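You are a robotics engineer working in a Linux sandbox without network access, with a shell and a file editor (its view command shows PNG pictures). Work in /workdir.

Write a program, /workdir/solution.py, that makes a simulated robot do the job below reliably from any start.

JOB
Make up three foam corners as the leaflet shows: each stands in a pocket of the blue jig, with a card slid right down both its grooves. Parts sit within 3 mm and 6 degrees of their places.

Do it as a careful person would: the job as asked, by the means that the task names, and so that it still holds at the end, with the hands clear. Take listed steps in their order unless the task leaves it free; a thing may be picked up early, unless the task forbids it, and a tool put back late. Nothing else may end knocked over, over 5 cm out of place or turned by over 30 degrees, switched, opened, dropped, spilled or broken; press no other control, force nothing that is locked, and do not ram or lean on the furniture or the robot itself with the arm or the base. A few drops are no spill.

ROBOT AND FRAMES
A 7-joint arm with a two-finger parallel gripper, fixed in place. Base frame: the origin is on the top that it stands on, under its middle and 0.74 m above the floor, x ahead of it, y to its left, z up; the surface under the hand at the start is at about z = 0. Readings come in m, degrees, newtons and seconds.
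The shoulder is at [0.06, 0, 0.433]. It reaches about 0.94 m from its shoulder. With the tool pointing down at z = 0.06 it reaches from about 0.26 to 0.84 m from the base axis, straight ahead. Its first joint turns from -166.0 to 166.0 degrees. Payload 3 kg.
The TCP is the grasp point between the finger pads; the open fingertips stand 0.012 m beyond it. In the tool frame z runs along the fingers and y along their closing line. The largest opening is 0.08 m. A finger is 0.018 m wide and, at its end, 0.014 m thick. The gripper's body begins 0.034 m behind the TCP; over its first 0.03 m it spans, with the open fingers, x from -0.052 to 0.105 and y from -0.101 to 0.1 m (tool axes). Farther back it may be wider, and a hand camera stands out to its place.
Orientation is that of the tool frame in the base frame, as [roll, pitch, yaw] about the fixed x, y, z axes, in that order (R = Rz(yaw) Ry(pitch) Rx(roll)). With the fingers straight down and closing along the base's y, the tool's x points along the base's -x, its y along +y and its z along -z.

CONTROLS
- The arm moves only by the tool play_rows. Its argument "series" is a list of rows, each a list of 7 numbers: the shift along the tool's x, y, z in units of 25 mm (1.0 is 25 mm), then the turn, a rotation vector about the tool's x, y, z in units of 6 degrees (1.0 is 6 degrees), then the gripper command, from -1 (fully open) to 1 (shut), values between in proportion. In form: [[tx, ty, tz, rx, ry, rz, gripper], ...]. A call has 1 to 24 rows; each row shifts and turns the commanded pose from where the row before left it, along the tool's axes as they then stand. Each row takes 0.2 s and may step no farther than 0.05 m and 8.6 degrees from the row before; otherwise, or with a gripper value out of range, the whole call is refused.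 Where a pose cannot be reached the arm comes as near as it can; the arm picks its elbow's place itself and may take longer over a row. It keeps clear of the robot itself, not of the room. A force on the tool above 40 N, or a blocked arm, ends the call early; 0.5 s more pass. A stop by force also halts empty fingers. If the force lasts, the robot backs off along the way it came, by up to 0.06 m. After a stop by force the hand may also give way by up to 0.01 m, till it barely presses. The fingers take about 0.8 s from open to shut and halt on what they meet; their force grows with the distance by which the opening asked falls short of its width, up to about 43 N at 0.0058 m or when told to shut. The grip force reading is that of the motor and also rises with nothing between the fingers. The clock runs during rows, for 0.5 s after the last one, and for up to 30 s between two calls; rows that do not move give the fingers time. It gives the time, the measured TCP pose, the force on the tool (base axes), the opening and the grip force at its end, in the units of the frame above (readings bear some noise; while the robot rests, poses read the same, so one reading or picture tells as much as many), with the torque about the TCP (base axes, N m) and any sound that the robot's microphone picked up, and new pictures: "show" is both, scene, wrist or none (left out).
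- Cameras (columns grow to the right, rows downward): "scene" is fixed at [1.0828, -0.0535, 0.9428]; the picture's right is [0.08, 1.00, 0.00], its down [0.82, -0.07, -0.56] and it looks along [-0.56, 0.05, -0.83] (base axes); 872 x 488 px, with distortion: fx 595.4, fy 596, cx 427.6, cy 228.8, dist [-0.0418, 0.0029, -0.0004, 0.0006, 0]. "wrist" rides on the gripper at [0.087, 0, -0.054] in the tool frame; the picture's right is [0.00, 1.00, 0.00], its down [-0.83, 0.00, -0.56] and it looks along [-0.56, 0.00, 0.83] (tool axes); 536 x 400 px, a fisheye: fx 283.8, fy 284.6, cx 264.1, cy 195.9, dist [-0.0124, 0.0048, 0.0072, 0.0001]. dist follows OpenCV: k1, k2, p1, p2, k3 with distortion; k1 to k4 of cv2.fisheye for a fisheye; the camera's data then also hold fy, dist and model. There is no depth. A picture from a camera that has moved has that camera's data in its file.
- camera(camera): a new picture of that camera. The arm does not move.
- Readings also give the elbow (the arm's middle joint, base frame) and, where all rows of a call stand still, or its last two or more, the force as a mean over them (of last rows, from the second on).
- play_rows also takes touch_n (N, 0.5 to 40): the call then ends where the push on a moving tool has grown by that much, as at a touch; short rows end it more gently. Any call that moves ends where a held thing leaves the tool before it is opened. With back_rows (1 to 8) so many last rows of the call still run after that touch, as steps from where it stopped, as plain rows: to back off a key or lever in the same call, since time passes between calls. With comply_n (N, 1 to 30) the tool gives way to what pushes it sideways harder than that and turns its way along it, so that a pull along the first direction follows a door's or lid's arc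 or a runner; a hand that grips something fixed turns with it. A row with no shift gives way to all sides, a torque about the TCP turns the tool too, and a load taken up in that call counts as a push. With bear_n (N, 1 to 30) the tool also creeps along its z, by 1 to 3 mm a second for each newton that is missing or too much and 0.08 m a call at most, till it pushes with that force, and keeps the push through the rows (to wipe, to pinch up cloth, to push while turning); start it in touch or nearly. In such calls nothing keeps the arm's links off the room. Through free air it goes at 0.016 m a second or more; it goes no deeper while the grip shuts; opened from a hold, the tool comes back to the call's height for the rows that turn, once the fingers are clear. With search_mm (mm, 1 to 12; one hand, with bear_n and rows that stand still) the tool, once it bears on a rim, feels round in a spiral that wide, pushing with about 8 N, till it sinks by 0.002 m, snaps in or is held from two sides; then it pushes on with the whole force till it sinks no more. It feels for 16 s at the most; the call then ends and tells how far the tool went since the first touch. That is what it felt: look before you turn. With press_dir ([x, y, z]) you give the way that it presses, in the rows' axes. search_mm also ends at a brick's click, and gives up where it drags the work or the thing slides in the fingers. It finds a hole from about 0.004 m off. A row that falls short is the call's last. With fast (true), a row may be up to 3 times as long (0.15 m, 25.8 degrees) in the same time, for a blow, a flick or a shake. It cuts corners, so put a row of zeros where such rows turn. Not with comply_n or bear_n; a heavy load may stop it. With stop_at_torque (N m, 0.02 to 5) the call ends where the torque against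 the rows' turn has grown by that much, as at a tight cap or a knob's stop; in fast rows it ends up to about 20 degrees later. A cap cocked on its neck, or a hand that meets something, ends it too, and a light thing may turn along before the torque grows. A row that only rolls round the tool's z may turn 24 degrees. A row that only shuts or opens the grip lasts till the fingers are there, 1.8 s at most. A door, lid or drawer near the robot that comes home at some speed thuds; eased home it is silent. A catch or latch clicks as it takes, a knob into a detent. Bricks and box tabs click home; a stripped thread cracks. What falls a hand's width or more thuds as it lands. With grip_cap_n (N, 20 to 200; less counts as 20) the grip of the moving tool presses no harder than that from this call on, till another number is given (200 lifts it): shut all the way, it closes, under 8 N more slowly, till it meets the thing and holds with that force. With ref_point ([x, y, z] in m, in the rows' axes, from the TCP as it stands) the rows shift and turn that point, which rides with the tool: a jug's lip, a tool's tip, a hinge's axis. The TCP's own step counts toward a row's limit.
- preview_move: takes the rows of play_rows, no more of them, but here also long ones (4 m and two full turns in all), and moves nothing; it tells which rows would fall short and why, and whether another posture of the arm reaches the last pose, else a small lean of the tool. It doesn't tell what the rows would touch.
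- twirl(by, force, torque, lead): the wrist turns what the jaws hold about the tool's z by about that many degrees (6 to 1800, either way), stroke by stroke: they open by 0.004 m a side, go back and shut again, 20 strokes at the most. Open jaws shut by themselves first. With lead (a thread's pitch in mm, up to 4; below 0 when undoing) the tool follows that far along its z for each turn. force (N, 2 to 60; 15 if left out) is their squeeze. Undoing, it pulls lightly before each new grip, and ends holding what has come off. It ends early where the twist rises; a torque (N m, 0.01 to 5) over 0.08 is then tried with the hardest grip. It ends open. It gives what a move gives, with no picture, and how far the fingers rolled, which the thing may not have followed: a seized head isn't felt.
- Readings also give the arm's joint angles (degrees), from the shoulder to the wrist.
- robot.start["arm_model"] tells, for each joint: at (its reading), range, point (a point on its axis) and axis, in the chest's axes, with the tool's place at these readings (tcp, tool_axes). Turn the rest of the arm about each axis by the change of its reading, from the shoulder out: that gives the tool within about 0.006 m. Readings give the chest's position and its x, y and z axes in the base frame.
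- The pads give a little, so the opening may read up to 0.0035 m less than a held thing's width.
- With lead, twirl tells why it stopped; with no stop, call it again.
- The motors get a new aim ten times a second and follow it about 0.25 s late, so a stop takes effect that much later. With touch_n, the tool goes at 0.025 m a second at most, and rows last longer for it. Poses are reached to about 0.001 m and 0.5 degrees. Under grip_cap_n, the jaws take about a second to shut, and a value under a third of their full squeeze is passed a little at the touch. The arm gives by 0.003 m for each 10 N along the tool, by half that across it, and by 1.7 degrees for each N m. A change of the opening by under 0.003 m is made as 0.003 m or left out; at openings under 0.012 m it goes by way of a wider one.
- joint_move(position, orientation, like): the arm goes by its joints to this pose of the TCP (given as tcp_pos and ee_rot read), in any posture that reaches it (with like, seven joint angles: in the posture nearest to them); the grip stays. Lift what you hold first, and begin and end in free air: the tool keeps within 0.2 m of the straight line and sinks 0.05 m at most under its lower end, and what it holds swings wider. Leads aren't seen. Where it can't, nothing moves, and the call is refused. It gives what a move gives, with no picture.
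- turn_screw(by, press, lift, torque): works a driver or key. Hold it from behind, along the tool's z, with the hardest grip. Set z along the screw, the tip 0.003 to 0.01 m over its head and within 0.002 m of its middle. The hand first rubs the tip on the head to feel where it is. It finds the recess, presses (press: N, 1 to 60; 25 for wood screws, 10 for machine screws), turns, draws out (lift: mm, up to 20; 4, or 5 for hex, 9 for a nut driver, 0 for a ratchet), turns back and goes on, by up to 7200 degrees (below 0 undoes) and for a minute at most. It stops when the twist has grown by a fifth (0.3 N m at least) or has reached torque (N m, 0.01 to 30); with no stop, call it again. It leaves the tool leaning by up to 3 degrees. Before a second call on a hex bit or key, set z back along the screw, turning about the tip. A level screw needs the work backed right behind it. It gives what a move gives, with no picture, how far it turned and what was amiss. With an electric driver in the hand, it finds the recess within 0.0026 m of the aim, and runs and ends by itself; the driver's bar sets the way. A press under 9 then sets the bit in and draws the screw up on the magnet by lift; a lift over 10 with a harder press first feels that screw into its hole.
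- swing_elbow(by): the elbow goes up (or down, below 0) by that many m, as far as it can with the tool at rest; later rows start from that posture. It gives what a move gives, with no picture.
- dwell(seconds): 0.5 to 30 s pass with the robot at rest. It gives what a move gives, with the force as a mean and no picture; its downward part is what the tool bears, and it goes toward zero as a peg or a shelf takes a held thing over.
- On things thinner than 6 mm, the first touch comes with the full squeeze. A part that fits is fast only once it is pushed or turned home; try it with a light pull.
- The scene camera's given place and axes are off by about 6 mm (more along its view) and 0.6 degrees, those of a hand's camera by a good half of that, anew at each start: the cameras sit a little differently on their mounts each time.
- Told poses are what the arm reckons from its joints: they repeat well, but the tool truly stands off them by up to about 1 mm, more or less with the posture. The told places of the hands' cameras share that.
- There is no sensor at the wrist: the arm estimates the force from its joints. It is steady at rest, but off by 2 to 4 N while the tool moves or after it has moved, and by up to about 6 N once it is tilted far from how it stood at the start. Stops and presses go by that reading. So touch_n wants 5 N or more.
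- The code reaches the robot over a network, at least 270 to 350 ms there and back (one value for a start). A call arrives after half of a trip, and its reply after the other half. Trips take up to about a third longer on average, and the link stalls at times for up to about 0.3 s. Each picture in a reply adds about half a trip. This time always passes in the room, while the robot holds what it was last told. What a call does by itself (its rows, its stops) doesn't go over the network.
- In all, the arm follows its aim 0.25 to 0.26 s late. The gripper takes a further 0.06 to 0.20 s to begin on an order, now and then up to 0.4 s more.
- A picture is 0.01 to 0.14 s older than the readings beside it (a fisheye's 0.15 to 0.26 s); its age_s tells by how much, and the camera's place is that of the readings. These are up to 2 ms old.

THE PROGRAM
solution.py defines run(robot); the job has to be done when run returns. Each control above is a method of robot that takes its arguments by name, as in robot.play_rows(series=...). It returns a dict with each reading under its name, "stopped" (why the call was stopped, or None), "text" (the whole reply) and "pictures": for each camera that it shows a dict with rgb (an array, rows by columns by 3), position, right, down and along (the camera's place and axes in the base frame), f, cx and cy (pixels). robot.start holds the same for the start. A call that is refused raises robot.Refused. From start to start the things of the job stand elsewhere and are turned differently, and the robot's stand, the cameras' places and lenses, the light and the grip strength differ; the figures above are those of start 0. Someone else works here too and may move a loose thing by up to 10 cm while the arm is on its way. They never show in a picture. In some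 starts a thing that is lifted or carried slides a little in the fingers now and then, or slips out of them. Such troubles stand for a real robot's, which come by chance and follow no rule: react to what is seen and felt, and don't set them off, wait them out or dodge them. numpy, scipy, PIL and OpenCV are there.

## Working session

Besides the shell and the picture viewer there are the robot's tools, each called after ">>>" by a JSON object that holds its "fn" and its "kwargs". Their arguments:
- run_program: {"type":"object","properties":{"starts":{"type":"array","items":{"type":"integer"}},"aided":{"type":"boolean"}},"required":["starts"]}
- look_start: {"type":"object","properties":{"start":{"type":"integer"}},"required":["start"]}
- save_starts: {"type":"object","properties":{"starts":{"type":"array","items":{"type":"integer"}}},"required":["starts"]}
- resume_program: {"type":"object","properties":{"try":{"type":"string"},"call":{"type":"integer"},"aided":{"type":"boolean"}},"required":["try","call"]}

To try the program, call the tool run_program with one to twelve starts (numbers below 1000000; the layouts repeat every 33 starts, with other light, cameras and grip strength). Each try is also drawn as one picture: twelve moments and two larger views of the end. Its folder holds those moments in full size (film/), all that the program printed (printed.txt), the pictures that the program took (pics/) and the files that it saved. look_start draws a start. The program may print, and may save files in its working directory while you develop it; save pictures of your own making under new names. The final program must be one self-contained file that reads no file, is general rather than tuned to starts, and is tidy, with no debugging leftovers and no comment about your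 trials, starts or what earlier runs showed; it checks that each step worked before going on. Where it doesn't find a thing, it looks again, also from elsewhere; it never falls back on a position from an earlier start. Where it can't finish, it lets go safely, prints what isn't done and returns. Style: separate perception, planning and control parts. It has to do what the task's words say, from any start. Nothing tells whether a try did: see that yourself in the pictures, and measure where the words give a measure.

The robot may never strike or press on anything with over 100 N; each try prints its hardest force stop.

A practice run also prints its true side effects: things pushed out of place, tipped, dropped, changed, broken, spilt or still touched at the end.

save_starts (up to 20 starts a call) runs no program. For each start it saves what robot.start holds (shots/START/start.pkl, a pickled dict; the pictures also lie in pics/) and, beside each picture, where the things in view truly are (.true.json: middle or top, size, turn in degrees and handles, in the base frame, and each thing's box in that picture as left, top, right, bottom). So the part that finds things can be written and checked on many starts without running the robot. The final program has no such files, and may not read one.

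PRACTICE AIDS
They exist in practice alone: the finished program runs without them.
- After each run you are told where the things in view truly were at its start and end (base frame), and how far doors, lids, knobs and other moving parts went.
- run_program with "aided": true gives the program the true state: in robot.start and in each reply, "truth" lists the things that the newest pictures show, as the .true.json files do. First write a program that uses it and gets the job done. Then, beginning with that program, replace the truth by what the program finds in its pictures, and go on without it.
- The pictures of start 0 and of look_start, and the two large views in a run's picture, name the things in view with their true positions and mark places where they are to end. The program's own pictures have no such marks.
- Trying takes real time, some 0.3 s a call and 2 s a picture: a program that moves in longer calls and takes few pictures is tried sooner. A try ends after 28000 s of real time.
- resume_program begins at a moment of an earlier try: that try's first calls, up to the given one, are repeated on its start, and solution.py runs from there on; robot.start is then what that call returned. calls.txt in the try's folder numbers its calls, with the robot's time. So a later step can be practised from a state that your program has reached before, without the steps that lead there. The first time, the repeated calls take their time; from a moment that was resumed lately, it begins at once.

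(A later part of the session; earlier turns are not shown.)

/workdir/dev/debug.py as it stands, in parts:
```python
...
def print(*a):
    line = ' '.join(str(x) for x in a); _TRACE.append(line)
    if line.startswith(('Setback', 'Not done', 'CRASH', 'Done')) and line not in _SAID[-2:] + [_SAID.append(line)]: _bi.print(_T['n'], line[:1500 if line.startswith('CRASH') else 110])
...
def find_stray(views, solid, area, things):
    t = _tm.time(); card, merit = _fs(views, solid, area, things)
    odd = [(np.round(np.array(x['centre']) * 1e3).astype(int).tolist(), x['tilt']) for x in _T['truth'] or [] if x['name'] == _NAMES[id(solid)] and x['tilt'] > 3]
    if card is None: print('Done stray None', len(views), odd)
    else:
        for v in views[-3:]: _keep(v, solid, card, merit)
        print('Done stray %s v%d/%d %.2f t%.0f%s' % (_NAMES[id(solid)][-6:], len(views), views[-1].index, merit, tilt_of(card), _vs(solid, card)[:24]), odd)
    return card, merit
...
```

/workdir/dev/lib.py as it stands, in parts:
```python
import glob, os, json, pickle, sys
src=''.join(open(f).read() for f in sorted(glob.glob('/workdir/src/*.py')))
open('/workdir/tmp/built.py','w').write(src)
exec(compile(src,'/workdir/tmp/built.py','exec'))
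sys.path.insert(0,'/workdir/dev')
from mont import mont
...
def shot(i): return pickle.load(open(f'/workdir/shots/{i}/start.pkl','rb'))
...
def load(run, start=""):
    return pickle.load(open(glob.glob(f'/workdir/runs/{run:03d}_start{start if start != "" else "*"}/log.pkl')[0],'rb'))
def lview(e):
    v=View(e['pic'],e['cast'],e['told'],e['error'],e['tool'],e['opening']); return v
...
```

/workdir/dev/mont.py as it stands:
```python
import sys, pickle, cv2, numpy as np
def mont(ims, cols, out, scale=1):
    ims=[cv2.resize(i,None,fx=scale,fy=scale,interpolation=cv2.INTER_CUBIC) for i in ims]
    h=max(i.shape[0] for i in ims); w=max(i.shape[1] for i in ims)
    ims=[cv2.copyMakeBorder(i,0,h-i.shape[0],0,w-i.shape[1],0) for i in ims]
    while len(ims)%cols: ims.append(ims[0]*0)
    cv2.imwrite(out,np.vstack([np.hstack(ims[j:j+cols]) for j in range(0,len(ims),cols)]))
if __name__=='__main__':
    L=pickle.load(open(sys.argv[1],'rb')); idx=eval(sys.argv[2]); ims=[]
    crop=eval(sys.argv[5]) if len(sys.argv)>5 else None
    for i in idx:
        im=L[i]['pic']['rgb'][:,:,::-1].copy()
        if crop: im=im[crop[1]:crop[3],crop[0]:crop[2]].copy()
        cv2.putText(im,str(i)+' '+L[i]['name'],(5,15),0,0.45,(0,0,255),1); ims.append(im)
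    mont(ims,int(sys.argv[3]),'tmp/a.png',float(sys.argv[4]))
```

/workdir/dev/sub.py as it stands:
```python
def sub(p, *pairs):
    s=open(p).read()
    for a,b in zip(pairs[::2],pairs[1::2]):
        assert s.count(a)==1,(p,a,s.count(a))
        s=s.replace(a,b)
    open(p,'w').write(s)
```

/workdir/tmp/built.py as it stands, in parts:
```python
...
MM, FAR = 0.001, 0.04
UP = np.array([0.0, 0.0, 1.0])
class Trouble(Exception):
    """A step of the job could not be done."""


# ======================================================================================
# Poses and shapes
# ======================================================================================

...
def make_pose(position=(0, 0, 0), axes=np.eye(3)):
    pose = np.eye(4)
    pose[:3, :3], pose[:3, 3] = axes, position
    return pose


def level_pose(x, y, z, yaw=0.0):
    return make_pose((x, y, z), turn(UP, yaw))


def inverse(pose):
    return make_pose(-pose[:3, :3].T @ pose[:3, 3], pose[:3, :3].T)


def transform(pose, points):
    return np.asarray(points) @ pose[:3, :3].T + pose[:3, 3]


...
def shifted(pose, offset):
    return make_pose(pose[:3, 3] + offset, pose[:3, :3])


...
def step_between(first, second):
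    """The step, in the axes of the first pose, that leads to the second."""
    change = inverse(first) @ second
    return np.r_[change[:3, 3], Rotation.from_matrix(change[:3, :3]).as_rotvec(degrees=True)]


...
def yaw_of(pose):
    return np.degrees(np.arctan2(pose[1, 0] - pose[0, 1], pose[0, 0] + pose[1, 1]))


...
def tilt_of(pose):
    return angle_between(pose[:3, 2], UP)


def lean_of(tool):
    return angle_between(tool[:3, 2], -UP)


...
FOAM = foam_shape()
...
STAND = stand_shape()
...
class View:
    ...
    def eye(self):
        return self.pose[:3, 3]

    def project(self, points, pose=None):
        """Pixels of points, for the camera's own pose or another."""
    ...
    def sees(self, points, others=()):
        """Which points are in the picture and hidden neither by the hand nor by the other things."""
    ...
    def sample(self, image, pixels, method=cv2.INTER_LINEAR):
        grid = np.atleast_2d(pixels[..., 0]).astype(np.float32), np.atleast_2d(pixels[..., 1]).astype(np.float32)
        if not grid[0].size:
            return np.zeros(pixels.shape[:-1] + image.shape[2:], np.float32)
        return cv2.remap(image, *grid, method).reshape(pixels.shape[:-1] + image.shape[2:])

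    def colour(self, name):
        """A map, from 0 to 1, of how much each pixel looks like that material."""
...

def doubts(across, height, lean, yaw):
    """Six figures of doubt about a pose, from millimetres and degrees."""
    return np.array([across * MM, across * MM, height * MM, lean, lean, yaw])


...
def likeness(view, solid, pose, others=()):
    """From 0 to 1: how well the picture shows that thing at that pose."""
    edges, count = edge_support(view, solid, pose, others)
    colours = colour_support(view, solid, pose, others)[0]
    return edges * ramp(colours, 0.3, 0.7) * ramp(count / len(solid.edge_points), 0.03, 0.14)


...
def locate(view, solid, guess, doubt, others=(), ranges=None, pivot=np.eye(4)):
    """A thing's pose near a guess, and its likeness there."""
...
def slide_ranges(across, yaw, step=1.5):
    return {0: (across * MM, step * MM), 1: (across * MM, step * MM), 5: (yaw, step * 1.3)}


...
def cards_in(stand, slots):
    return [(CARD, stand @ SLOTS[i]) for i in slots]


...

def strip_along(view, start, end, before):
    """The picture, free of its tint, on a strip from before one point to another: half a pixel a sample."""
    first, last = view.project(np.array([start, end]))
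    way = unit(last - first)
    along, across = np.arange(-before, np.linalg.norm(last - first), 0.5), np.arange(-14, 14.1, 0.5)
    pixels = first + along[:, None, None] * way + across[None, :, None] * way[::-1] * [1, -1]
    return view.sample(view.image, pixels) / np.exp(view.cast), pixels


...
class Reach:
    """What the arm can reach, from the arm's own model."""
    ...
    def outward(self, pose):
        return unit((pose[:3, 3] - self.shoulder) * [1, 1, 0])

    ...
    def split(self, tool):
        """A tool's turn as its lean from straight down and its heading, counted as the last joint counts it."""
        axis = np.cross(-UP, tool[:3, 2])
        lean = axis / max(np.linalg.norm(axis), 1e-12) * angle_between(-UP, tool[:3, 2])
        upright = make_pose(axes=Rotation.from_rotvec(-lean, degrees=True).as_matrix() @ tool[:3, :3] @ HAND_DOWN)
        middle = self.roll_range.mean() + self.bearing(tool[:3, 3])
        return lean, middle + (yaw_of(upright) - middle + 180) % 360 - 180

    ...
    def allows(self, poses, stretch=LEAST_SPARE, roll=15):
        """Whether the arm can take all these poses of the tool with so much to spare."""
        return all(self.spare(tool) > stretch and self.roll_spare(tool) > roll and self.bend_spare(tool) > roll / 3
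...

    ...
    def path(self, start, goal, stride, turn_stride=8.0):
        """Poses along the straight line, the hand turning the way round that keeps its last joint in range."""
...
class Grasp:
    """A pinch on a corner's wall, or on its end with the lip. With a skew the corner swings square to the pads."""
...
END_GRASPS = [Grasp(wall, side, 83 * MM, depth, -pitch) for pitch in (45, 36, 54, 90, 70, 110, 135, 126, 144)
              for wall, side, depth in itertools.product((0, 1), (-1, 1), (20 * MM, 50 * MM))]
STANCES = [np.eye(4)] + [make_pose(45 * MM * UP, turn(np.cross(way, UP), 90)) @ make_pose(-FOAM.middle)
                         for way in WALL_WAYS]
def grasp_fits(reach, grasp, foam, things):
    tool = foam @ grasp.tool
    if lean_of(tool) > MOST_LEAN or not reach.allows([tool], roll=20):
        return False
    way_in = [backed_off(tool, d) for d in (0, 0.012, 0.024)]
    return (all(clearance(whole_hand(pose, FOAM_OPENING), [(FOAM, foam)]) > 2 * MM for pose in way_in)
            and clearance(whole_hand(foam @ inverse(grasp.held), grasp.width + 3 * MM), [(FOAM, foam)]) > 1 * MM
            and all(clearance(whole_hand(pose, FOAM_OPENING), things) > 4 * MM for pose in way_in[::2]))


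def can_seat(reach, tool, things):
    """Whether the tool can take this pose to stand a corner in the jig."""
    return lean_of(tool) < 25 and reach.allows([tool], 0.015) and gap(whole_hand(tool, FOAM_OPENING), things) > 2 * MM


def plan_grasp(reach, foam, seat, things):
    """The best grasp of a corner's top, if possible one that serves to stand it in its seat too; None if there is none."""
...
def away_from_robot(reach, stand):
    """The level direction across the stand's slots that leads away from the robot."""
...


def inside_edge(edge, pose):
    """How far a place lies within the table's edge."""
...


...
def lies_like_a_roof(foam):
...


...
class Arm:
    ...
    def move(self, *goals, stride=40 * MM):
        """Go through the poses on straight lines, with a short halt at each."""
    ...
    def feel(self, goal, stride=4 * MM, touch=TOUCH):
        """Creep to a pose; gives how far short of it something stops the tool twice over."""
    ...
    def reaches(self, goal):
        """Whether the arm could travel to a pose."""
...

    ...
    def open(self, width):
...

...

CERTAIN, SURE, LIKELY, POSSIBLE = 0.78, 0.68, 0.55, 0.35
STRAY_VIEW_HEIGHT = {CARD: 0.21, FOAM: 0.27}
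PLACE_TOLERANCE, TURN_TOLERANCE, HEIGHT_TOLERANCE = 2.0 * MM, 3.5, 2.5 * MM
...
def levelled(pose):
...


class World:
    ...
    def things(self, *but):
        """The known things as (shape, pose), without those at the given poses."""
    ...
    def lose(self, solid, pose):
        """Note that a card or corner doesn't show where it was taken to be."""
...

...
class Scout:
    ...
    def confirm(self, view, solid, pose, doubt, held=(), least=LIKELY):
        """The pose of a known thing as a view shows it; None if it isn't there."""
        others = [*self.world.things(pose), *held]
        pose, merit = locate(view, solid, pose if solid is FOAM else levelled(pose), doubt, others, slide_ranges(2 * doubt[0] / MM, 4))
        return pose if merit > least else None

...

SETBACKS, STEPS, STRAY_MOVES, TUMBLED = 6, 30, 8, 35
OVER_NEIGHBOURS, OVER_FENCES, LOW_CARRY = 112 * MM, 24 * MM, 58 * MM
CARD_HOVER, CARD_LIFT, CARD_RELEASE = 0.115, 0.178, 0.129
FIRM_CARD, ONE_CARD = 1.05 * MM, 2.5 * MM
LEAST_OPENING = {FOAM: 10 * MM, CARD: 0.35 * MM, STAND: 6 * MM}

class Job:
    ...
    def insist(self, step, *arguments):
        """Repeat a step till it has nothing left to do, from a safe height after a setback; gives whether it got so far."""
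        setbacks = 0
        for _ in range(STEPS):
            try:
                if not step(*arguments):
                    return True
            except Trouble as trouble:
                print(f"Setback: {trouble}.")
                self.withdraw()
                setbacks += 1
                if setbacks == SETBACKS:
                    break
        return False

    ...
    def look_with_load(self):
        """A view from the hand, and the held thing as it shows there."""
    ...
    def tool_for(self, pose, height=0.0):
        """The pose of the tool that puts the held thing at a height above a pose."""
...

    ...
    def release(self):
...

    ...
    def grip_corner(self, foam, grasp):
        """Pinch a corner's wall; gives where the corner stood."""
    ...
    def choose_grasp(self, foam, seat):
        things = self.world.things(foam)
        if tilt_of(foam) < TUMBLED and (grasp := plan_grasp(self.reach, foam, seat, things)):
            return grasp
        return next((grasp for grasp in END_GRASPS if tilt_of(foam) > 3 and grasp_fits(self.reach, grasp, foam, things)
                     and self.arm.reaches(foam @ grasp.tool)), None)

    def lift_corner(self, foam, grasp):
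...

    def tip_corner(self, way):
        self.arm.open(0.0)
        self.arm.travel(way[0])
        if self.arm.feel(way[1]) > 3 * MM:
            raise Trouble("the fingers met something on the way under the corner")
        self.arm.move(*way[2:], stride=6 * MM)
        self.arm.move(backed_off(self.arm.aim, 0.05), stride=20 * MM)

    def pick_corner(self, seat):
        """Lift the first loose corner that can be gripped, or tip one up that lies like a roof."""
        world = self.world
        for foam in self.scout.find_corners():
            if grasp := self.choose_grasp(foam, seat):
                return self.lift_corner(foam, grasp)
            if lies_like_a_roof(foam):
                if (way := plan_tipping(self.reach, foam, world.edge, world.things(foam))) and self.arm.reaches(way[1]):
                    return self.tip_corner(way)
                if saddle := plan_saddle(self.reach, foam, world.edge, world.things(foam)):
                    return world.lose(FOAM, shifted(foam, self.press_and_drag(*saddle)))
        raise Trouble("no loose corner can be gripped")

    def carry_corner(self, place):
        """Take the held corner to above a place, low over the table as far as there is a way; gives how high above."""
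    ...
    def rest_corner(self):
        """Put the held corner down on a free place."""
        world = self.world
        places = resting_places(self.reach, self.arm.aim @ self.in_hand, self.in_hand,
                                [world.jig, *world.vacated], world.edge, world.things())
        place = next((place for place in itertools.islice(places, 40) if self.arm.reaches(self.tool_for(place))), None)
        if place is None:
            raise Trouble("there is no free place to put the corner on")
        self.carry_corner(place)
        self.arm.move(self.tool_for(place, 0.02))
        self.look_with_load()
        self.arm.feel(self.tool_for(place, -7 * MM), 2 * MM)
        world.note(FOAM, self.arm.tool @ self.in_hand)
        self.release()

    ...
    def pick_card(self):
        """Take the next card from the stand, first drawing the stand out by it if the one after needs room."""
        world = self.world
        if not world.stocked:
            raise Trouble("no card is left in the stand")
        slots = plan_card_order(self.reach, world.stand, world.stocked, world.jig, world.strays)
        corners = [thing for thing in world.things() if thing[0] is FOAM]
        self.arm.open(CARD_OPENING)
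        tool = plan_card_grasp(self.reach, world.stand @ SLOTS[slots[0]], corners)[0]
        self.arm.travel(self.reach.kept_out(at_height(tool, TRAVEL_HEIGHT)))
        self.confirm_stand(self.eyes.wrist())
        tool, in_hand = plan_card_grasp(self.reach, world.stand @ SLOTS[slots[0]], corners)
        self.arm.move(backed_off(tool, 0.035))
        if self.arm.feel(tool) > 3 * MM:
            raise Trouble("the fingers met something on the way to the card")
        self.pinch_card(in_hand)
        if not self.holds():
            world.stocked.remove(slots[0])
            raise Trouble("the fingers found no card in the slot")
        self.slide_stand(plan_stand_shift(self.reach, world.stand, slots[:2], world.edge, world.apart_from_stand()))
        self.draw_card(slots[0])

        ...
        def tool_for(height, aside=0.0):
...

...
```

```bash
cd /workdir; cp -r src tmp/src_ctx8; grep -n "edge" src/*.py | grep -v "edge_\|_edges\|edges\b" | cut -c1-170; cat src/c_stray.py
```

```text
src/b_view.py:100:        """For eight directions, how clearly each pixel lies on an edge that crosses that direction."""
src/b_view.py:113:        """Offset along the normal, and strength, of the likeliest edge within the span of each pixel."""
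src/c_find.py:34:    """Poses where the kind's colour fills its outline and an edge runs round it, the best first."""
src/c_find.py:145:def table_edge(view, start, others):
src/c_find.py:146:    """The table's edge as a pose on it whose y points off the table, sought along the y of the start pose."""
src/c_find.py:201:    """The pixel of the near low corner of a card in the fingers, which is seen edge on."""
src/d_plan.py:234:def resting_places(reach, foam, held, landmarks, edge, things):
src/d_plan.py:244:        if outside < 0.1 and 0.42 < reach.radius(spot) < 0.76 and inside_edge(edge, spot) > 0.07:
src/d_plan.py:291:def inside_edge(edge, pose):
src/d_plan.py:292:    """How far a place lies within the table's edge."""
src/d_plan.py:293:    return -transform(inverse(edge), pose[:3, 3])[1]
src/d_plan.py:308:def plan_stand_shift(reach, stand, slots, edge, things):
src/d_plan.py:315:        while (innermost(shift) < CARD_RADIUS and inside_edge(edge, shifted(stand, shift * away)) > 0.07
src/d_stray.py:14:def hand_has_room(poses, opening, things, edge, margin=2 * MM):
src/d_stray.py:15:    """Whether the hand keeps clear of the things and of the table, which ends at its edge, at all these poses."""
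src/d_stray.py:18:        beyond, above = transform(inverse(edge), points)[:, 1:].T
src/d_stray.py:24:def scoops(reach, card, edge, things):
src/d_stray.py:44:                if reach.allows(way, 0.01) and hand_has_room(way[:2] + way[:1:-3], SCOOP_OPENING, things, edge):
src/d_stray.py:59:def plan_press(reach, card, shift, twist, edge, things):
src/d_stray.py:70:                and inside_edge(edge, goal) > 5 * MM and hand_has_room(way, opening, tall(things), edge)):
src/d_stray.py:76:def plan_drag(reach, card, edge, things):
src/d_stray.py:77:    """The next drag that brings a lying card towards a place where its end juts over the table's edge."""
src/d_stray.py:81:    along, askew = transform(inverse(edge), place[:3, 3])[0], (yaw_of(place) - yaw_of(edge) + 90) % 180 - 90
src/d_stray.py:84:    goals = [edge @ level_pose(along + x, -inside, 0, wanted) for x in np.arange(-0.15, 0.16, 0.03)]
src/d_stray.py:85:    goals = [goal for goal in goals if any(scoops(reach, goal @ FACE_UP, edge, things))]
src/d_stray.py:88:    stops = [stop for stop in stops if inside_edge(edge, stop) > 0.025 and gap([(CARD, stop @ FACE_UP)], things) > 4 * MM
src/d_stray.py:96:            press = plan_press(reach, card, shift, twist, edge, things)
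src/d_stray.py:102:def plan_shove(reach, card, edge, things):
src/d_stray.py:103:    """A push on a card's side edge that slides it off what it leans on: the tool at the start and at the end."""
src/d_stray.py:109:        if len(level) and inside_edge(edge, shifted(card, 0.09 * way)) > 0.04:
src/d_stray.py:116:                    and hand_has_room(poses, 0, things, edge)):
src/d_stray.py:128:def plan_tipping(reach, foam, edge, things, margin=0.0):
src/d_stray.py:133:    if inside_edge(edge, tipped(90)) < 0.03 + margin or gap([(FOAM, tipped(80))], tall(things)) <= margin:
src/d_stray.py:141:                and gap(whole_hand(way[0], 0), things) > margin and hand_has_room(way, 0, things, edge)):
src/d_stray.py:146:def plan_saddle(reach, foam, edge, things):
src/d_stray.py:156:        if (plan_tipping(reach, changes[-1] @ foam, edge, things, 10 * MM)
src/d_stray.py:162:                        and hand_has_room(way, SADDLE_OPENING, tall(things), edge)):
src/f_scout.py:24:        self.jig = self.stand = self.stand_home = self.edge = None
src/f_scout.py:157:        self.find_edge(view, make_pose(self.world.stand[:3, 3], np.c_[np.cross(away, UP), away, UP]))
src/f_scout.py:167:    def find_edge(self, view, start):
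src/f_scout.py:168:        """Find the table's edge along the y of a pose on the table."""
src/f_scout.py:170:            edge = table_edge(view, start, self.world.things())
src/f_scout.py:171:            if edge is not None:
src/f_scout.py:172:                self.world.edge = edge
src/f_scout.py:176:        raise Trouble("the table's edge doesn't show")
src/f_scout.py:259:        if inside_edge(world.edge, pose) < 0.1:
src/f_scout.py:260:            start = level_pose(*pose[:2, 3], 0, yaw_of(world.edge)) @ make_pose((0, -0.1, 0))
src/g_job.py:163:                if (way := plan_tipping(self.reach, foam, world.edge, world.things(foam))) and self.arm.reaches(way[1]):
src/g_job.py:165:                if saddle := plan_saddle(self.reach, foam, world.edge, world.things(foam)):
src/g_job.py:187:                                [world.jig, *world.vacated], world.edge, world.things())
src/g_job.py:320:        self.slide_stand(plan_stand_shift(self.reach, world.stand, slots[:2], world.edge, world.apart_from_stand()))
src/g_job.py:338:        room = np.clip(inside_edge(world.edge, self.arm.aim) - 0.1, 0, 0.025)
src/g_job.py:360:        edge, things = self.world.edge, self.world.things(card)
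src/g_job.py:361:        if drag := plan_drag(self.reach, card, edge, things):
src/g_job.py:363:        if shove := plan_shove(self.reach, card, edge, things):
src/g_job.py:378:            for way, in_hand in scoops(self.reach, card, world.edge, world.things(card)):


CARD_FACE = np.array(list(itertools.product(np.linspace(-22, 22, 7), [0], np.linspace(-37.5, 37.5, 11)))) * MM
FOAM_FRAME = 0.96 * (FOAM.edge_points - FOAM.middle)[np.abs(FOAM.edge_points[:, :2]).max(axis=1) > 44 * MM][::5]
CARD_OUTLINE = np.array([[-25.5, 0, 0], [25.5, 0, 0], [25.5, 0, 82], [-25.5, 0, 82]]) * MM
END_FOR_END = turn_about(CARD.middle, [0, 1, 0], 180)
FOAM_LOOKALIKES = [turn_about(*change) for change in [
    (FOAM.middle, APEX, 180), *((FOAM.middle, way, 180) for way in WALL_WAYS), (FOAM.middle, UP, 90), (FOAM.middle, UP, -90),
    *((APEX_FOOT, unit(UP + WALL_WAYS.sum(axis=0)), angle) for angle in (120, -120))]]


def stray_evidence(view, solid, things):
    """A map: 1 where a card's or corner's colour shows that no known one explains, 0 where one could hide, else -1."""
    def covered(parts):
        cover = np.zeros(view.image.shape[:2], np.uint8)
        for part, pose in parts:
            pixels = view.project(transform(pose, part.edge_points))
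            cv2.fillConvexPoly(cover, cv2.convexHull(np.round(pixels).astype(np.int32)), 1)
        return cv2.dilate(cover, np.ones((5, 5), np.uint8)) > 0

    colour = view.colour("kraft" if solid is CARD else "pale")
    colour = cv2.morphologyEx(colour, cv2.MORPH_OPEN, np.ones((5, 5), np.uint8))
    hiding = view.hand + tall(things)
    hidden, alike = covered(hiding), covered([thing for thing in hiding if (thing[0] is CARD) == (solid is CARD)])
    return cv2.GaussianBlur((np.where(hidden, colour, 2 * colour - 1) * ~alike).astype(np.float32), (0, 0), 1.5)


def stray_hints(views, maps, area, size, count=3):
    """Places within an area where the views agree on evidence of a thing of some size, the likeliest first."""
    cell = 6 * MM
    grid = np.stack(np.meshgrid(*(np.arange(*span, cell) for span in [*area.T, (MM, 0.14)]), indexing="ij"), axis=-1)
    votes = 0
    for view, evidence in zip(views, maps):
        vote = evidence_at(view, evidence, grid.reshape(len(grid), -1, 3))
        votes = votes + np.minimum(vote, 3 * vote).reshape(grid.shape[:3])
    mass, hints = gaussian_filter(np.maximum(votes - len(views) / 3, 0), size / 4 / cell, mode="constant"), []
    mass *= np.exp(-(np.linalg.norm(grid[..., :2] - area.mean(axis=0), axis=-1) / 0.2) ** 2)
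    while len(hints) < count and mass.max() > 0.01:
        hints.append(grid[np.unravel_index(mass.argmax(), mass.shape)])
        mass[np.linalg.norm((grid - hints[-1])[..., :2], axis=-1) < size] = 0
    return hints


def breed(merits, mean, scatter, spread, tribes):
    """Rows of figures that have the most merit, bred from random ones round a mean; the best first."""
    chance, brood = np.random.default_rng(0), 40
    rows = mean + scatter * chance.uniform(-1, 1, (4000, len(mean)))
    best = np.argsort(-merits(rows))[:3 * tribes:3]
    for scale in np.geomspace(1, 0.04, 22):
        changes = chance.normal(0, scale, (tribes, brood, len(mean))) * spread
        changes[:, 0] = 0
        rows = (rows[best, None] + changes).reshape(-1, len(mean))
        scores = merits(rows)
        best = scores.reshape(tribes, brood).argmax(axis=1) + brood * np.arange(tribes)
    return rows[best[np.argsort(-scores[best])]]


def distinct(poses):
    return [pose for i, pose in enumerate(poses) if all(apart(pose, other)[1] > 5 for other in poses[:i])]


def evidence_at(view, evidence, points):
    pixels = view.project(points)
    return view.sample(evidence, pixels) * view.frames(pixels)


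def stray_guesses(views, maps, solid, hint, tribes):
    """Poses of a thing near a hint that cover the most evidence; the best first."""
    def merits(rows):
        middles, axes = rows[:, :3], Rotation.from_rotvec(rows[:, 3:], degrees=True).as_matrix()
        points = middles[:, None] + (CARD_FACE if solid is CARD else FOAM_FRAME) @ axes.transpose(0, 2, 1)
        total = 10 * np.minimum(points[..., 2].min(axis=1), 0)
        for view, evidence in zip(views, maps):
            weight = 1.0
            if solid is CARD:
                weight = np.abs(np.sum(unit(view.eye - middles) * axes[..., 1], axis=1))
                weight *= (np.linalg.norm(view.eye - hint) / np.linalg.norm(view.eye - middles, axis=1)) ** 2
            total += weight * evidence_at(view, evidence, points).mean(axis=1)
        return total

    rows = breed(merits, np.r_[hint, 0, 0, 0], doubts(15, 15, 160, 160), doubts(8, 8, 22, 22), tribes)
    return [step_pose(row) @ make_pose(-solid.middle) for row in rows]


def fit_stray(views, solid, guess, things):
    """A thing's pose near a guess, its likeness there, and the weight of the edges that bear it out."""
    pose = fit_edges(views, solid, guess, doubts(5, 5, 6, 6), things, (8, 6, 4, 3, 2) if solid is FOAM else (4, 3, 2, 2))[0]
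    edges, counts = np.array([edge_support(view, solid, pose, things) for view in views]).T
    colours, areas = np.array([colour_support(view, solid, pose, things) for view in views]).T
    merit = edges @ counts / (counts.sum() + 10) * ramp(colours @ areas / (areas.sum() + 10), 0.3, 0.7)
    return pose, merit, (merit - 0.5) * (counts.sum() if merit > 0.5 else 1)


def find_stray(views, solid, area, things):
    """The pose and the likeness of a card or corner that lies anyhow within an area and is none of the known things."""
    maps, fits = [stray_evidence(view, solid, things) for view in views], [(None, 0.0, -1.0)]
    size, tribes, lookalikes = (0.09, 30, FOAM_LOOKALIKES) if solid is FOAM else (0.06, 12, [])
    for hint in stray_hints(views, maps, area, size):
        guesses = distinct(stray_guesses(views, maps, solid, hint, tribes))
        near = [fit_stray(views, solid, guess, things) for guess in guesses[:tribes // 3]]
        best = max(near, key=lambda fit: fit[2])[0]
        near += [fit_stray(views, solid, best @ change, things) for change in lookalikes]
        fits += [fit for fit in near if lowest(solid, fit[0]) > -8 * MM]
        if max(fit[1] for fit in fits) > 0.72:
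            break
    return max(fits, key=lambda fit: fit[2])[:2]


def find_leaflet(view, jig):
    """The pose and the likeness of the leaflet, which leans back near the jig and faces it."""
    def merits(rows):
        axes = Rotation.from_rotvec(rows[:, 2:] * UP, degrees=True).as_matrix() @ LEANING
        feet = rows[:, None] * [1, 1, 0]
        inside, outside = (feet + points @ axes.transpose(0, 2, 1) for points in rims)
        within, beyond = (evidence_at(view, evidence, points).mean(axis=1) for points in (inside, outside))
        on_table = evidence_at(view, view.colour("table"), outside[:, rims[1][:, 2] < 0]).mean(axis=1)
        facing = np.einsum("ni,ni->n", axes[..., 1], unit(feet[:, 0] - jig[:3, 3])) > 0.5
        return facing * (2 * within - beyond + on_table)

    face = LEAFLET.edge_points[LEAFLET.edge_points[:, 1] == 0][::5]
    rims = [LEAFLET.middle + (face - LEAFLET.middle) * scale for scale in (0.9, 1.1)]
    evidence = cv2.GaussianBlur(2 * view.colour("pale") - 1, (0, 0), 2.5)
    rows = breed(merits, np.r_[jig[:2, 3], 0], [0.5, 0.5, 180], [0.04, 0.04, 12], 60)
    guesses = distinct([level_pose(x, y, 0, yaw) @ make_pose(axes=LEANING) for x, y, yaw in rows])
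    fits = [locate(view, LEAFLET, guess, doubts(12, 12, 1, 2), (), slide_ranges(18, 5, 3)) for guess in guesses[:6]]
    return max(fits, key=lambda fit: fit[1])
```

```bash
cd /workdir; cat > dev/ed10.py <<'EOF'
import sys, re; sys.path.insert(0,'/workdir/dev')
from sub import sub
A,B,C,CS,D,DS,E,F,G=['/workdir/src/'+n+'.py' for n in 'a_head b_view c_find c_stray d_plan d_stray e_control f_scout g_job'.split()]
s=open(C).read()
i,j=s.index('def table_edge('),s.index('def strip_along(')
s=s[:i]+'''def rim_points(view, start, others):
    """Points where a view shows the table to end, sought along the y of a pose on it."""
    sides, lengths = np.arange(-0.22, 0.225, 0.01), np.arange(0, 0.35, MM)
    points = transform(start, [[x, y, 0] for x in sides for y in lengths])
    seen = view.sees(points, others).reshape(len(sides), -1)
    table = view.sample(view.colour("table"), view.project(points).reshape(len(sides), -1, 2))
    ends = np.cumsum((table - 0.5) * seen, axis=1).argmax(axis=1)
    clear = np.array([10 < end < len(lengths) - 10 and row[end - 10:end + 10].all() for row, end in zip(seen, ends)])
    return transform(start, np.c_[sides, lengths[ends] + MM / 2, 0 * sides][clear])


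def in_line(points, pose, within):
    return points[np.abs(transform(inverse(pose), points)[:, 1]) < within]


class Edge:
    """A straight stretch of the table's edge: a pose on it whose y points off the table, and its span along x."""

    def __init__(self, points, guess):
        self.points = in_line(points, guess, 5 * MM)
        along, across, _ = transform(inverse(guess), self.points).T
        slope, offset = siegelslopes(across, along)
        self.pose = guess @ level_pose(0, offset, 0, np.degrees(np.arctan(slope)))
        self.span = along.min(), along.max()

    def along(self, pose):
        return transform(inverse(self.pose), pose[:3, 3])[0]

    def inside(self, pose):
        """How far a place lies within the edge."""
        return -transform(inverse(self.pose), pose[:3, 3])[1]

    def extended(self, views, place, others):
        """The edge as far as it also shows in some views of a place."""
        start = self.pose @ make_pose((self.along(place), -0.1, 0))
        return Edge(np.vstack([self.points, *(rim_points(view, start, others) for view in views)]), self.pose)


def table_edge(view, start, others):
    """The table's edge that runs about along the x of a pose on the table; None if it doesn't show."""
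    points = rim_points(view, start, others)
    guesses = [level_pose(*point, yaw_of(start) + yaw) for point in points for yaw in range(-24, 25)]
    guess = max(guesses, key=lambda pose: len(in_line(points, pose, 2 * MM)), default=start)
    return Edge(points, guess) if len(in_line(points, guess, 2 * MM)) >= 12 else None


def locate_by_stages(view, solid, guess, stages, clear, others=(), pivot=np.eye(4)):
    """Locate a thing in ever wider searches, each (doubt, ranges), till it shows clearly."""
    best = guess, 0.0
    for stage, (doubt, ranges) in enumerate(stages):
        pose, merit = locate(view, solid, guess, doubt, others, ranges, pivot)
        if stage == 0 or merit > max(best[1] + 0.05, LIKELY):
            best = pose, merit
        if best[1] > clear:
            break
    return best


def fit_held_corner(view, foam):
    """A held corner's pose, wherever it has slid or swung between the pads; None if it doesn't show."""
    stages = [(doubts(slide / 2, slide / 2, max(swing, skew) / 4, 2 + skew / 6),
               {0: (slide * MM, step * MM), 2: (slide * MM, step * MM), 3: (skew, step), 4: (swing, step)})
              for slide, swing, skew, step in ((10, 12, 0, 1.5), (22, 40, 0, 2.5), (15, 15, 24, 3), (24, 100, 0, 4))]
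    pose, merit = locate_by_stages(view, FOAM, foam, stages, SURE, pivot=inverse(foam) @ view.tool)
    return pose if merit > LIKELY else None


'''+s[j:]
s=s.replace('''
def doubts(across''','''
CLEAR, CERTAIN, SURE, LIKELY, POSSIBLE = 0.82, 0.78, 0.68, 0.55, 0.35


def doubts(across''',1)
open(C,'w').write(s)
sub(F,'CERTAIN, SURE, LIKELY, POSSIBLE = 0.78, 0.68, 0.55, 0.35\n','')
sub(D,'''def inside_edge(edge, pose):
    """How far a place lies within the table's edge."""
    return -transform(inverse(edge), pose[:3, 3])[1]


''','')
sub(F,'''        if inside_edge(world.edge, pose) < 0.1:
            start = level_pose(*pose[:2, 3], 0, yaw_of(world.edge)) @ make_pose((0, -0.1, 0))
            edges = [edge for view in views if (edge := table_edge(view, start, world.things())) is not None]
            edges.sort(key=lambda edge: inside_edge(edge, pose))
            world.edge = edges[len(edges) // 2] if edges else world.edge
''','''        world.edge = world.edge.extended(views, pose, world.things())
''','''        others = [*self.world.things(pose), *held]
        pose, merit = locate(view, solid, pose if solid is FOAM else levelled(pose), doubt, others, slide_ranges(2 * doubt[0] / MM, 4))
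''','''        others, guess = [*self.world.things(pose), *held], pose if solid is FOAM else levelled(pose)
        stages = [(doubt, slide_ranges(2 * doubt[0] / MM, 4)), (doubt * [3, 3, 1, 1, 1, 3], slide_ranges(24, 11, 2.2))]
        pose, merit = locate_by_stages(view, solid, guess, stages, CLEAR, others)
''')
for f in (D,DS,G):
    s=open(f).read(); s=re.sub(r'inside_edge\(((?:world\.)?edge), ',r'\1.inside(',s); open(f,'w').write(s)
sub(DS,'transform(inverse(edge), points)','transform(inverse(edge.pose), points)',
'''    along, askew = transform(inverse(edge), place[:3, 3])[0], (yaw_of(place) - yaw_of(edge) + 90) % 180 - 90
''','''    askew = (yaw_of(place) - yaw_of(edge.pose) + 90) % 180 - 90
''','''    goals = [edge @ level_pose(along + x, -inside, 0, wanted) for x in np.arange(-0.15, 0.16, 0.03)]
''','''    goals = [edge.pose @ level_pose(x, -inside, 0, wanted) for x in edge.along(place) + np.arange(-0.15, 0.16, 0.03)
             if edge.span[0] + 0.04 < x < edge.span[1] - 0.04]
''')
sub(D,'return lean_of(tool) < 25 and','return lean_of(tool) < 27.5 and',
'''STANCES = [''','''NIPS = [Grasp(wall, side, along * MM, depth * MM, -pitch, skew)
        for along, depth in ((83, 12), (90, 8), (93, 6), (96, 4)) for skew in (0, 10, -10, 20, -20)
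        for wall, side, pitch in itertools.product((0, 1), (1, -1), (35, 45, 54))]
STANCES = [''','not reach.allows([tool], roll=20):','not reach.allows([tool], 0, 20):')
sub(A,'''    """A step of the job could not be done."""
''','''    """A step of the job could not be done."""


class DeadEnd(Trouble):
    """A step of the job could not be done, and trying it again at once is of no use."""
''')
sub(G,'CARD: 0.35 * MM','CARD: 0.05 * MM',
'if setbacks == SETBACKS:','if setbacks == SETBACKS or isinstance(trouble, DeadEnd):',
'raise Trouble("no card is left in the stand")','raise DeadEnd("no card is left in the stand")',
'''        things = self.world.things(foam)
        if tilt_of(foam) < TUMBLED and (grasp := plan_grasp(self.reach, foam, seat, things)):
            return grasp
        return next((grasp for grasp in END_GRASPS if tilt_of(foam) > 3 and grasp_fits(self.reach, grasp, foam, things)
                     and self.arm.reaches(foam @ grasp.tool)), None)
''','''        if tilt_of(foam) < TUMBLED and (grasp := plan_grasp(self.reach, foam, seat, self.world.things(foam))):
            return grasp
        return self.first_fitting(END_GRASPS, foam) if tilt_of(foam) > LEANS else None

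    def first_fitting(self, grasps, foam):
        return next((grasp for grasp in grasps if grasp_fits(self.reach, grasp, foam, self.world.things(foam))
                     and self.arm.reaches(foam @ grasp.tool)), None)
''','''    def tip_corner(self, way):''','''    def tug_corner(self, foam, nip):
        """Draw a corner that stands too far off nearer, by the tip of a wall."""
        self.grip_corner(foam, nip)
        start, nearer = self.arm.aim, -TUG * self.reach.outward(foam)
        self.world.lose(FOAM, foam)
        self.arm.move(shifted(start, 0.012 * UP), shifted(start, nearer + 0.012 * UP), stride=6 * MM)
        self.arm.feel(shifted(start, nearer + 4 * MM * UP), 2 * MM)
        self.release()

    def tip_corner(self, way):''',
'''        """Lift the first loose corner that can be gripped, or tip one up that lies like a roof."""''',
'''        """Lift the first loose corner that can be gripped, or bring one to where or how it can be."""''',
'''            if lies_like_a_roof(foam):
''','''            if tilt_of(foam) < TUMBLED and (nip := self.first_fitting(NIPS, foam)):
                return self.tug_corner(foam, nip)
            if lies_like_a_roof(foam):
''',
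'raise Trouble("no loose corner can be gripped")','raise DeadEnd("no loose corner can be gripped")',
'''        self.carry_corner(place)
        self.arm.move(self.tool_for(place, 0.02))
        self.look_with_load()
''','''        for height in (self.carry_corner(place), 0.02):
            self.arm.move(self.tool_for(place, height))
            self.look_with_load()
''',
'SETBACKS, STEPS, STRAY_MOVES, TUMBLED = 6, 30, 8, 35\n','SETBACKS, STEPS, STRAY_MOVES = 6, 30, 8\nLEANS, TUMBLED, TUG = 3, 35, 0.06\n')
EOF
python3 dev/ed10.py && cat > dev/tedge.py <<'EOF'
exec(open('/workdir/dev/lib.py').read())
import time
R=Reach(shot(0))
for f in sorted(glob.glob('/workdir/runs/03[4579]*/log.pkl')):
    L=pickle.load(open(f,'rb'))
    for e in L[1:12]:
        fs=[x for x in e['fits'] if x['name']=='card stand' and x['merit']>.68]
        if fs and e['cam']=='wrist':
            v=lview(e); st=level_pose(*fs[0]['pose'][:2,3],0,yaw_of(fs[0]['pose']))
            jig=[x for x in L[4]['fits'] if x['name']=='corner jig']
            away=away_from_robot(R,st); t=time.time()
            ed=table_edge(v,make_pose(st[:3,3],np.c_[np.cross(away,UP),away,UP]),[(STAND,st),*cards_in(st,range(6))])
            print(f[14:26],st[:2,3].round(3),round(yaw_of(st)),None if ed is None else (ed.points[:,0].min().round(3),ed.points[:,0].max().round(3),ed.pose[1,3].round(4),round(yaw_of(ed.pose),2),len(ed.points)),round(time.time()-t,2))
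            break
L=load(39,23)
for i in (49,50,51):
    e=L[i]; v=lview(e); g=v.tool@inverse(L[49]['tool'])@L[49]['fits'][0]['guess']; t=time.time(); p=fit_held_corner(v,g)
    print(i,time.time()-t,None if p is None else (likeness(v,FOAM,p),step_between(v.tool,p@inverse(g)@v.tool)*[1e3,1e3,1e3,1,1,1]))
EOF
python3 dev/tedge.py 2>&1 | sed 's/np.float64//g'
```

```text
034_start18/ [0.26 0.08] 135 ((0.284), (0.533), (0.3352), (-44.83), 36) 0.12
034_start25/ [0.17 0.29] 0 ((-0.005), (0.395), (0.5016), (-0.11), 41) 0.11
034_start27/ [0.13 0.29] 0 ((-0.045), (0.345), (0.4992), (0.16), 40) 0.11
034_start30/ [0.07 0.33] 12 ((-0.102), (0.245), (0.5466), (0.48), 35) 0.12
035_start18/ [0.26 0.08] 135 ((0.285), (0.534), (0.3497), (-44.93), 36) 0.12
035_start19/ [0.17 0.34] 0 ((0.005), (0.395), (0.5491), (-0.08), 40) 0.11
035_start20/ [0.18 0.29] 0 ((-0.004), (0.306), (0.5016), (0.04), 32) 0.11
035_start21/ [0.12 0.34] 0 ((-0.044), (0.346), (0.551), (-0.34), 40) 0.11
035_start22/ [0.17 0.34] 180 ((0.006), (0.386), (0.5505), (-0.23), 39) 0.15
035_start23/ [0.18 0.35] 166 ((0.0), (0.404), (0.5495), (0.07), 40) 0.12
037_start24/ [0.12 0.34] 0 ((-0.045), (0.345), (0.5468), (0.1), 40) 0.12
037_start25/ [0.17 0.29] 0 ((-0.005), (0.395), (0.5006), (-0.02), 41) 0.12
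037_start27/ [0.13 0.29] 0 ((-0.045), (0.345), (0.4993), (0.14), 40) 0.12
037_start28/ [0.18 0.34] 0 ((0.007), (0.397), (0.5525), (-0.01), 40) 0.12
037_start29/ [0.13 0.34] 179 ((-0.047), (0.353), (0.5489), (0.34), 41) 0.12
037_start30/ [0.07 0.33] 12 ((-0.102), (0.245), (0.5471), (0.44), 35) 0.11
037_start31/ [0.12 0.29] 0 ((-0.045), (0.315), (0.5022), (-0.26), 37) 0.1
037_start32/ [0.08 0.34] 0 ((-0.094), (0.296), (0.5518), (-0.13), 40) 0.11
037_start36/ [0.18 0.34] 4 ((0.005), (0.336), (0.5515), (-0.01), 34) 0.11
039_start23/ [0.18 0.35] 166 ((-0.0), (0.403), (0.5498), (0.0), 40) 0.11
039_start24/ [0.12 0.34] 0 ((-0.045), (0.345), (0.5471), (0.14), 40) 0.12
039_start27/ [0.13 0.29] 0 ((-0.045), (0.345), (0.4993), (0.15), 40) 0.12
039_start29/ [0.13 0.34] 179 ((-0.047), (0.353), (0.5497), (0.2), 41) 0.12
039_start30/ [0.07 0.33] 12 ((-0.102), (0.245), (0.5463), (0.43), 35) 0.13
49 1.1167876720428467 ((0.8013937282229965), array([ 9.73, -1.38, 16.45, 10.13,  1.1 ,  0.04]))
50 1.4190423488616943 ((0.6245210727969349), array([ 9.5 , -0.13, -6.35, 11.23,  2.85,  0.26]))
51 0.2155604362487793 ((0.7197231833910035), array([ 3.52,  0.03, 13.01,  0.91, -2.37,  0.5 ]))
```

```bash
cd /workdir; sed -i 's/(15, 15, 24, 3), (24, 100/(21, 15, 21, 3), (24, 100/' src/c_find.py; python3 dev/tedge.py 2>&1 | sed 's/np.float64//g' | tail -3; python3 - <<'EOF'
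import sys; sys.path.insert(0,'/workdir/dev')
from sub import sub
sub('/workdir/dev/debug.py',"if card is None: print('Done stray None', len(views), odd)","if card is None: print('   stray None', len(views), odd)")
EOF
dev/build.sh
```

```text
49 1.2927420139312744 ((0.8327526132404182), array([ 9.05, -0.9 , 18.11, 10.32,  1.55, -0.17]))
50 1.3934144973754883 ((0.8257839721254355), array([ 9.04, -0.93, 18.13, 10.31,  1.54, -0.16]))
51 0.19172978401184082 ((0.7197231833910035), array([ 3.52,  0.03, 13.01,  0.91, -2.37,  0.5 ]))
2486 solution.py
```

>>> {"fn": "run_program", "kwargs": {"starts": [27,23,19,21], "aided": true}}

```text
start 27: the program ran to its end; ended at 627 s after 295 calls; force stops 0; side effects: none; picture: runs/040_start27/film.png
truly, at the start (base frame, m): corner jig middle [0.407, 0.32, 0.015], turned -155.0 degrees; grooved foam corner middle [0.879, 0.229, 0.055], turned -100.0 degrees; kraft facing card middle [0.167, 0.344, 0.047], turned 180.0 degrees; kraft facing card middle [0.167, 0.285, 0.047], turned 180.0 degrees; grooved foam corner middle [0.674, 0.251, 0.056], turned -88.0 degrees; kraft facing card middle [0.167, 0.234, 0.047], turned 180.0 degrees; kraft facing card middle [0.083, 0.34, 0.047], turned 180.0 degrees; grooved foam corner middle [0.738, 0.375, 0.056], turned 93.0 degrees; kraft facing card middle [0.083, 0.285, 0.047], turned 180.0 degrees; kraft facing card middle [0.083, 0.23, 0.047], turned 180.0 degrees; corner board middle [0.738, 0.311, 0.003], turned 180.0 degrees; corner leaflet middle [0.402, -0.048, 0.133], turned -177.0 degrees
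truly, at the end (base frame, m): corner jig middle [0.407, 0.32, 0.015], turned -155.0 degrees; grooved foam corner middle [0.3, 0.275, 0.064], turned -155.0 degrees; kraft facing card middle [0.505, 0.343, 0.073], turned 24.0 degrees; kraft facing card middle [0.403, 0.297, 0.073], turned 25.0 degrees; grooved foam corner middle [0.506, 0.369, 0.064], turned -156.0 degrees; kraft facing card middle [0.3, 0.249, 0.073], turned 25.0 degrees; kraft facing card middle [0.523, 0.388, 0.073], turned 114.0 degrees; grooved foam corner middle [0.403, 0.323, 0.064], turned -156.0 degrees; kraft facing card middle [0.419, 0.342, 0.073], turned 114.0 degrees; kraft facing card middle [0.316, 0.296, 0.073], turned 115.0 degrees; card stand middle [0.126, 0.288, 0.012], turned 179.0 degrees
294 Done: three corners are made up.

start 23: the program ran to its end; ended at 510 s after 253 calls; force stops 0; side effects: none; picture: runs/040_start23/film.png
truly, at the start (base frame, m): corner jig middle [0.504, 0.369, 0.015], turned -61.0 degrees; grooved foam corner middle [0.91, 0.247, 0.056], turned 82.0 degrees; kraft facing card middle [0.231, 0.394, 0.047], turned 166.0 degrees; kraft facing card middle [0.217, 0.337, 0.047], turned 166.0 degrees; grooved foam corner middle [0.721, 0.277, 0.056], turned -89.0 degrees; kraft facing card middle [0.204, 0.287, 0.047], turned 166.0 degrees; kraft facing card middle [0.148, 0.411, 0.047], turned 166.0 degrees; grooved foam corner middle [0.791, 0.458, 0.056], turned -142.0 degrees; kraft facing card middle [0.135, 0.357, 0.047], turned 166.0 degrees; kraft facing card middle [0.122, 0.304, 0.047], turned 166.0 degrees; corner leaflet middle [0.472, 0.05, 0.133], turned 172.0 degrees
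truly, at the end (base frame, m): corner jig middle [0.504, 0.369, 0.015], turned -61.0 degrees; grooved foam corner middle [0.559, 0.265, 0.064], turned -61.0 degrees; kraft facing card middle [0.473, 0.466, 0.073], turned 119.0 degrees; kraft facing card middle [0.529, 0.366, 0.073], turned 119.0 degrees; grooved foam corner middle [0.448, 0.463, 0.064], turned -61.0 degrees; kraft facing card middle [0.584, 0.266, 0.073], turned 119.0 degrees; kraft facing card middle [0.427, 0.478, 0.073], turned 29.0 degrees; grooved foam corner middle [0.503, 0.364, 0.064], turned -61.0 degrees; kraft facing card middle [0.482, 0.379, 0.073], turned 29.0 degrees; kraft facing card middle [0.538, 0.28, 0.073], turned 29.0 degrees; card stand middle [0.177, 0.35, 0.012], turned 166.0 degrees; corner leaflet middle [0.472, 0.05, 0.133], turned 172.0 degrees
253 Done: three corners are made up.

start 19: the program ran to its end; ended at 538 s after 255 calls; force stops 0; side effects: none; picture: runs/040_start19/film.png
truly, at the start (base frame, m): corner jig middle [0.498, 0.361, 0.015], turned 50.0 degrees; grooved foam corner middle [0.858, 0.275, 0.056], turned -176.0 degrees; kraft facing card middle [0.217, 0.394, 0.047], turned 180.0 degrees; kraft facing card middle [0.217, 0.335, 0.047], turned 180.0 degrees; grooved foam corner middle [0.732, 0.277, 0.056], turned -88.0 degrees; kraft facing card middle [0.217, 0.284, 0.047], turned 180.0 degrees; kraft facing card middle [0.133, 0.39, 0.047], turned 180.0 degrees; grooved foam corner middle [0.795, 0.401, 0.056], turned 93.0 degrees; kraft facing card middle [0.133, 0.335, 0.047], turned 180.0 degrees; kraft facing card middle [0.133, 0.28, 0.047], turned 180.0 degrees; corner leaflet middle [0.514, 0.034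, 0.133], turned -178.0 degrees
truly, at the end (base frame, m): corner jig middle [0.498, 0.361, 0.015], turned 50.0 degrees; grooved foam corner middle [0.575, 0.448, 0.064], turned 50.0 degrees; kraft facing card middle [0.419, 0.298, 0.073], turned 50.0 degrees; kraft facing card middle [0.491, 0.384, 0.073], turned 50.0 degrees; grooved foam corner middle [0.431, 0.275, 0.064], turned 50.0 degrees; kraft facing card middle [0.564, 0.471, 0.073], turned 50.0 degrees; kraft facing card middle [0.424, 0.25, 0.073], turned 141.0 degrees; grooved foam corner middle [0.503, 0.361, 0.064], turned 50.0 degrees; kraft facing card middle [0.496, 0.336, 0.073], turned 139.0 degrees; kraft facing card middle [0.568, 0.423, 0.073], turned 140.0 degrees; card stand middle [0.174, 0.338, 0.012], turned -179.0 degrees
255 Done: three corners are made up.

start 21: the program ran to its end; ended at 509 s after 249 calls; force stops 0; side effects: none; picture: runs/040_start21/film.png
truly, at the start (base frame, m): corner jig middle [0.423, 0.37, 0.015], turned -101.0 degrees; grooved foam corner middle [0.85, 0.273, 0.055], turned 134.0 degrees; kraft facing card middle [0.167, 0.394, 0.047], turned 180.0 degrees; kraft facing card middle [0.167, 0.335, 0.047], turned 180.0 degrees; grooved foam corner middle [0.65, 0.289, 0.056], turned -88.0 degrees; kraft facing card middle [0.167, 0.284, 0.047], turned 180.0 degrees; kraft facing card middle [0.083, 0.39, 0.047], turned 180.0 degrees; grooved foam corner middle [0.695, 0.486, 0.056], turned 137.0 degrees; kraft facing card middle [0.083, 0.335, 0.047], turned 180.0 degrees; kraft facing card middle [0.083, 0.28, 0.047], turned 180.0 degrees; card stand middle [0.125, 0.337, 0.012], turned 180.0 degrees; corner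 leaflet middle [0.482, 0.023, 0.133], turned 175.0 degrees; corner board middle [0.714, 0.349, 0.003], turned 180.0 degrees
truly, at the end (base frame, m): corner jig middle [0.423, 0.37, 0.015], turned -101.0 degrees; grooved foam corner middle [0.397, 0.257, 0.064], turned -101.0 degrees; kraft facing card middle [0.461, 0.463, 0.073], turned 80.0 degrees; kraft facing card middle [0.44, 0.352, 0.073], turned 80.0 degrees; grooved foam corner middle [0.44, 0.478, 0.064], turned -101.0 degrees; kraft facing card middle [0.419, 0.243, 0.073], turned 79.0 degrees; kraft facing card middle [0.433, 0.504, 0.073], turned 169.0 degrees; grooved foam corner middle [0.419, 0.367, 0.064], turned -101.0 degrees; kraft facing card middle [0.413, 0.393, 0.073], turned 169.0 degrees; kraft facing card middle [0.392, 0.283, 0.073], turned 169.0 degrees; card stand middle [0.124, 0.338, 0.012], turned 177.0 degrees
249 Done: three corners are made up.
```

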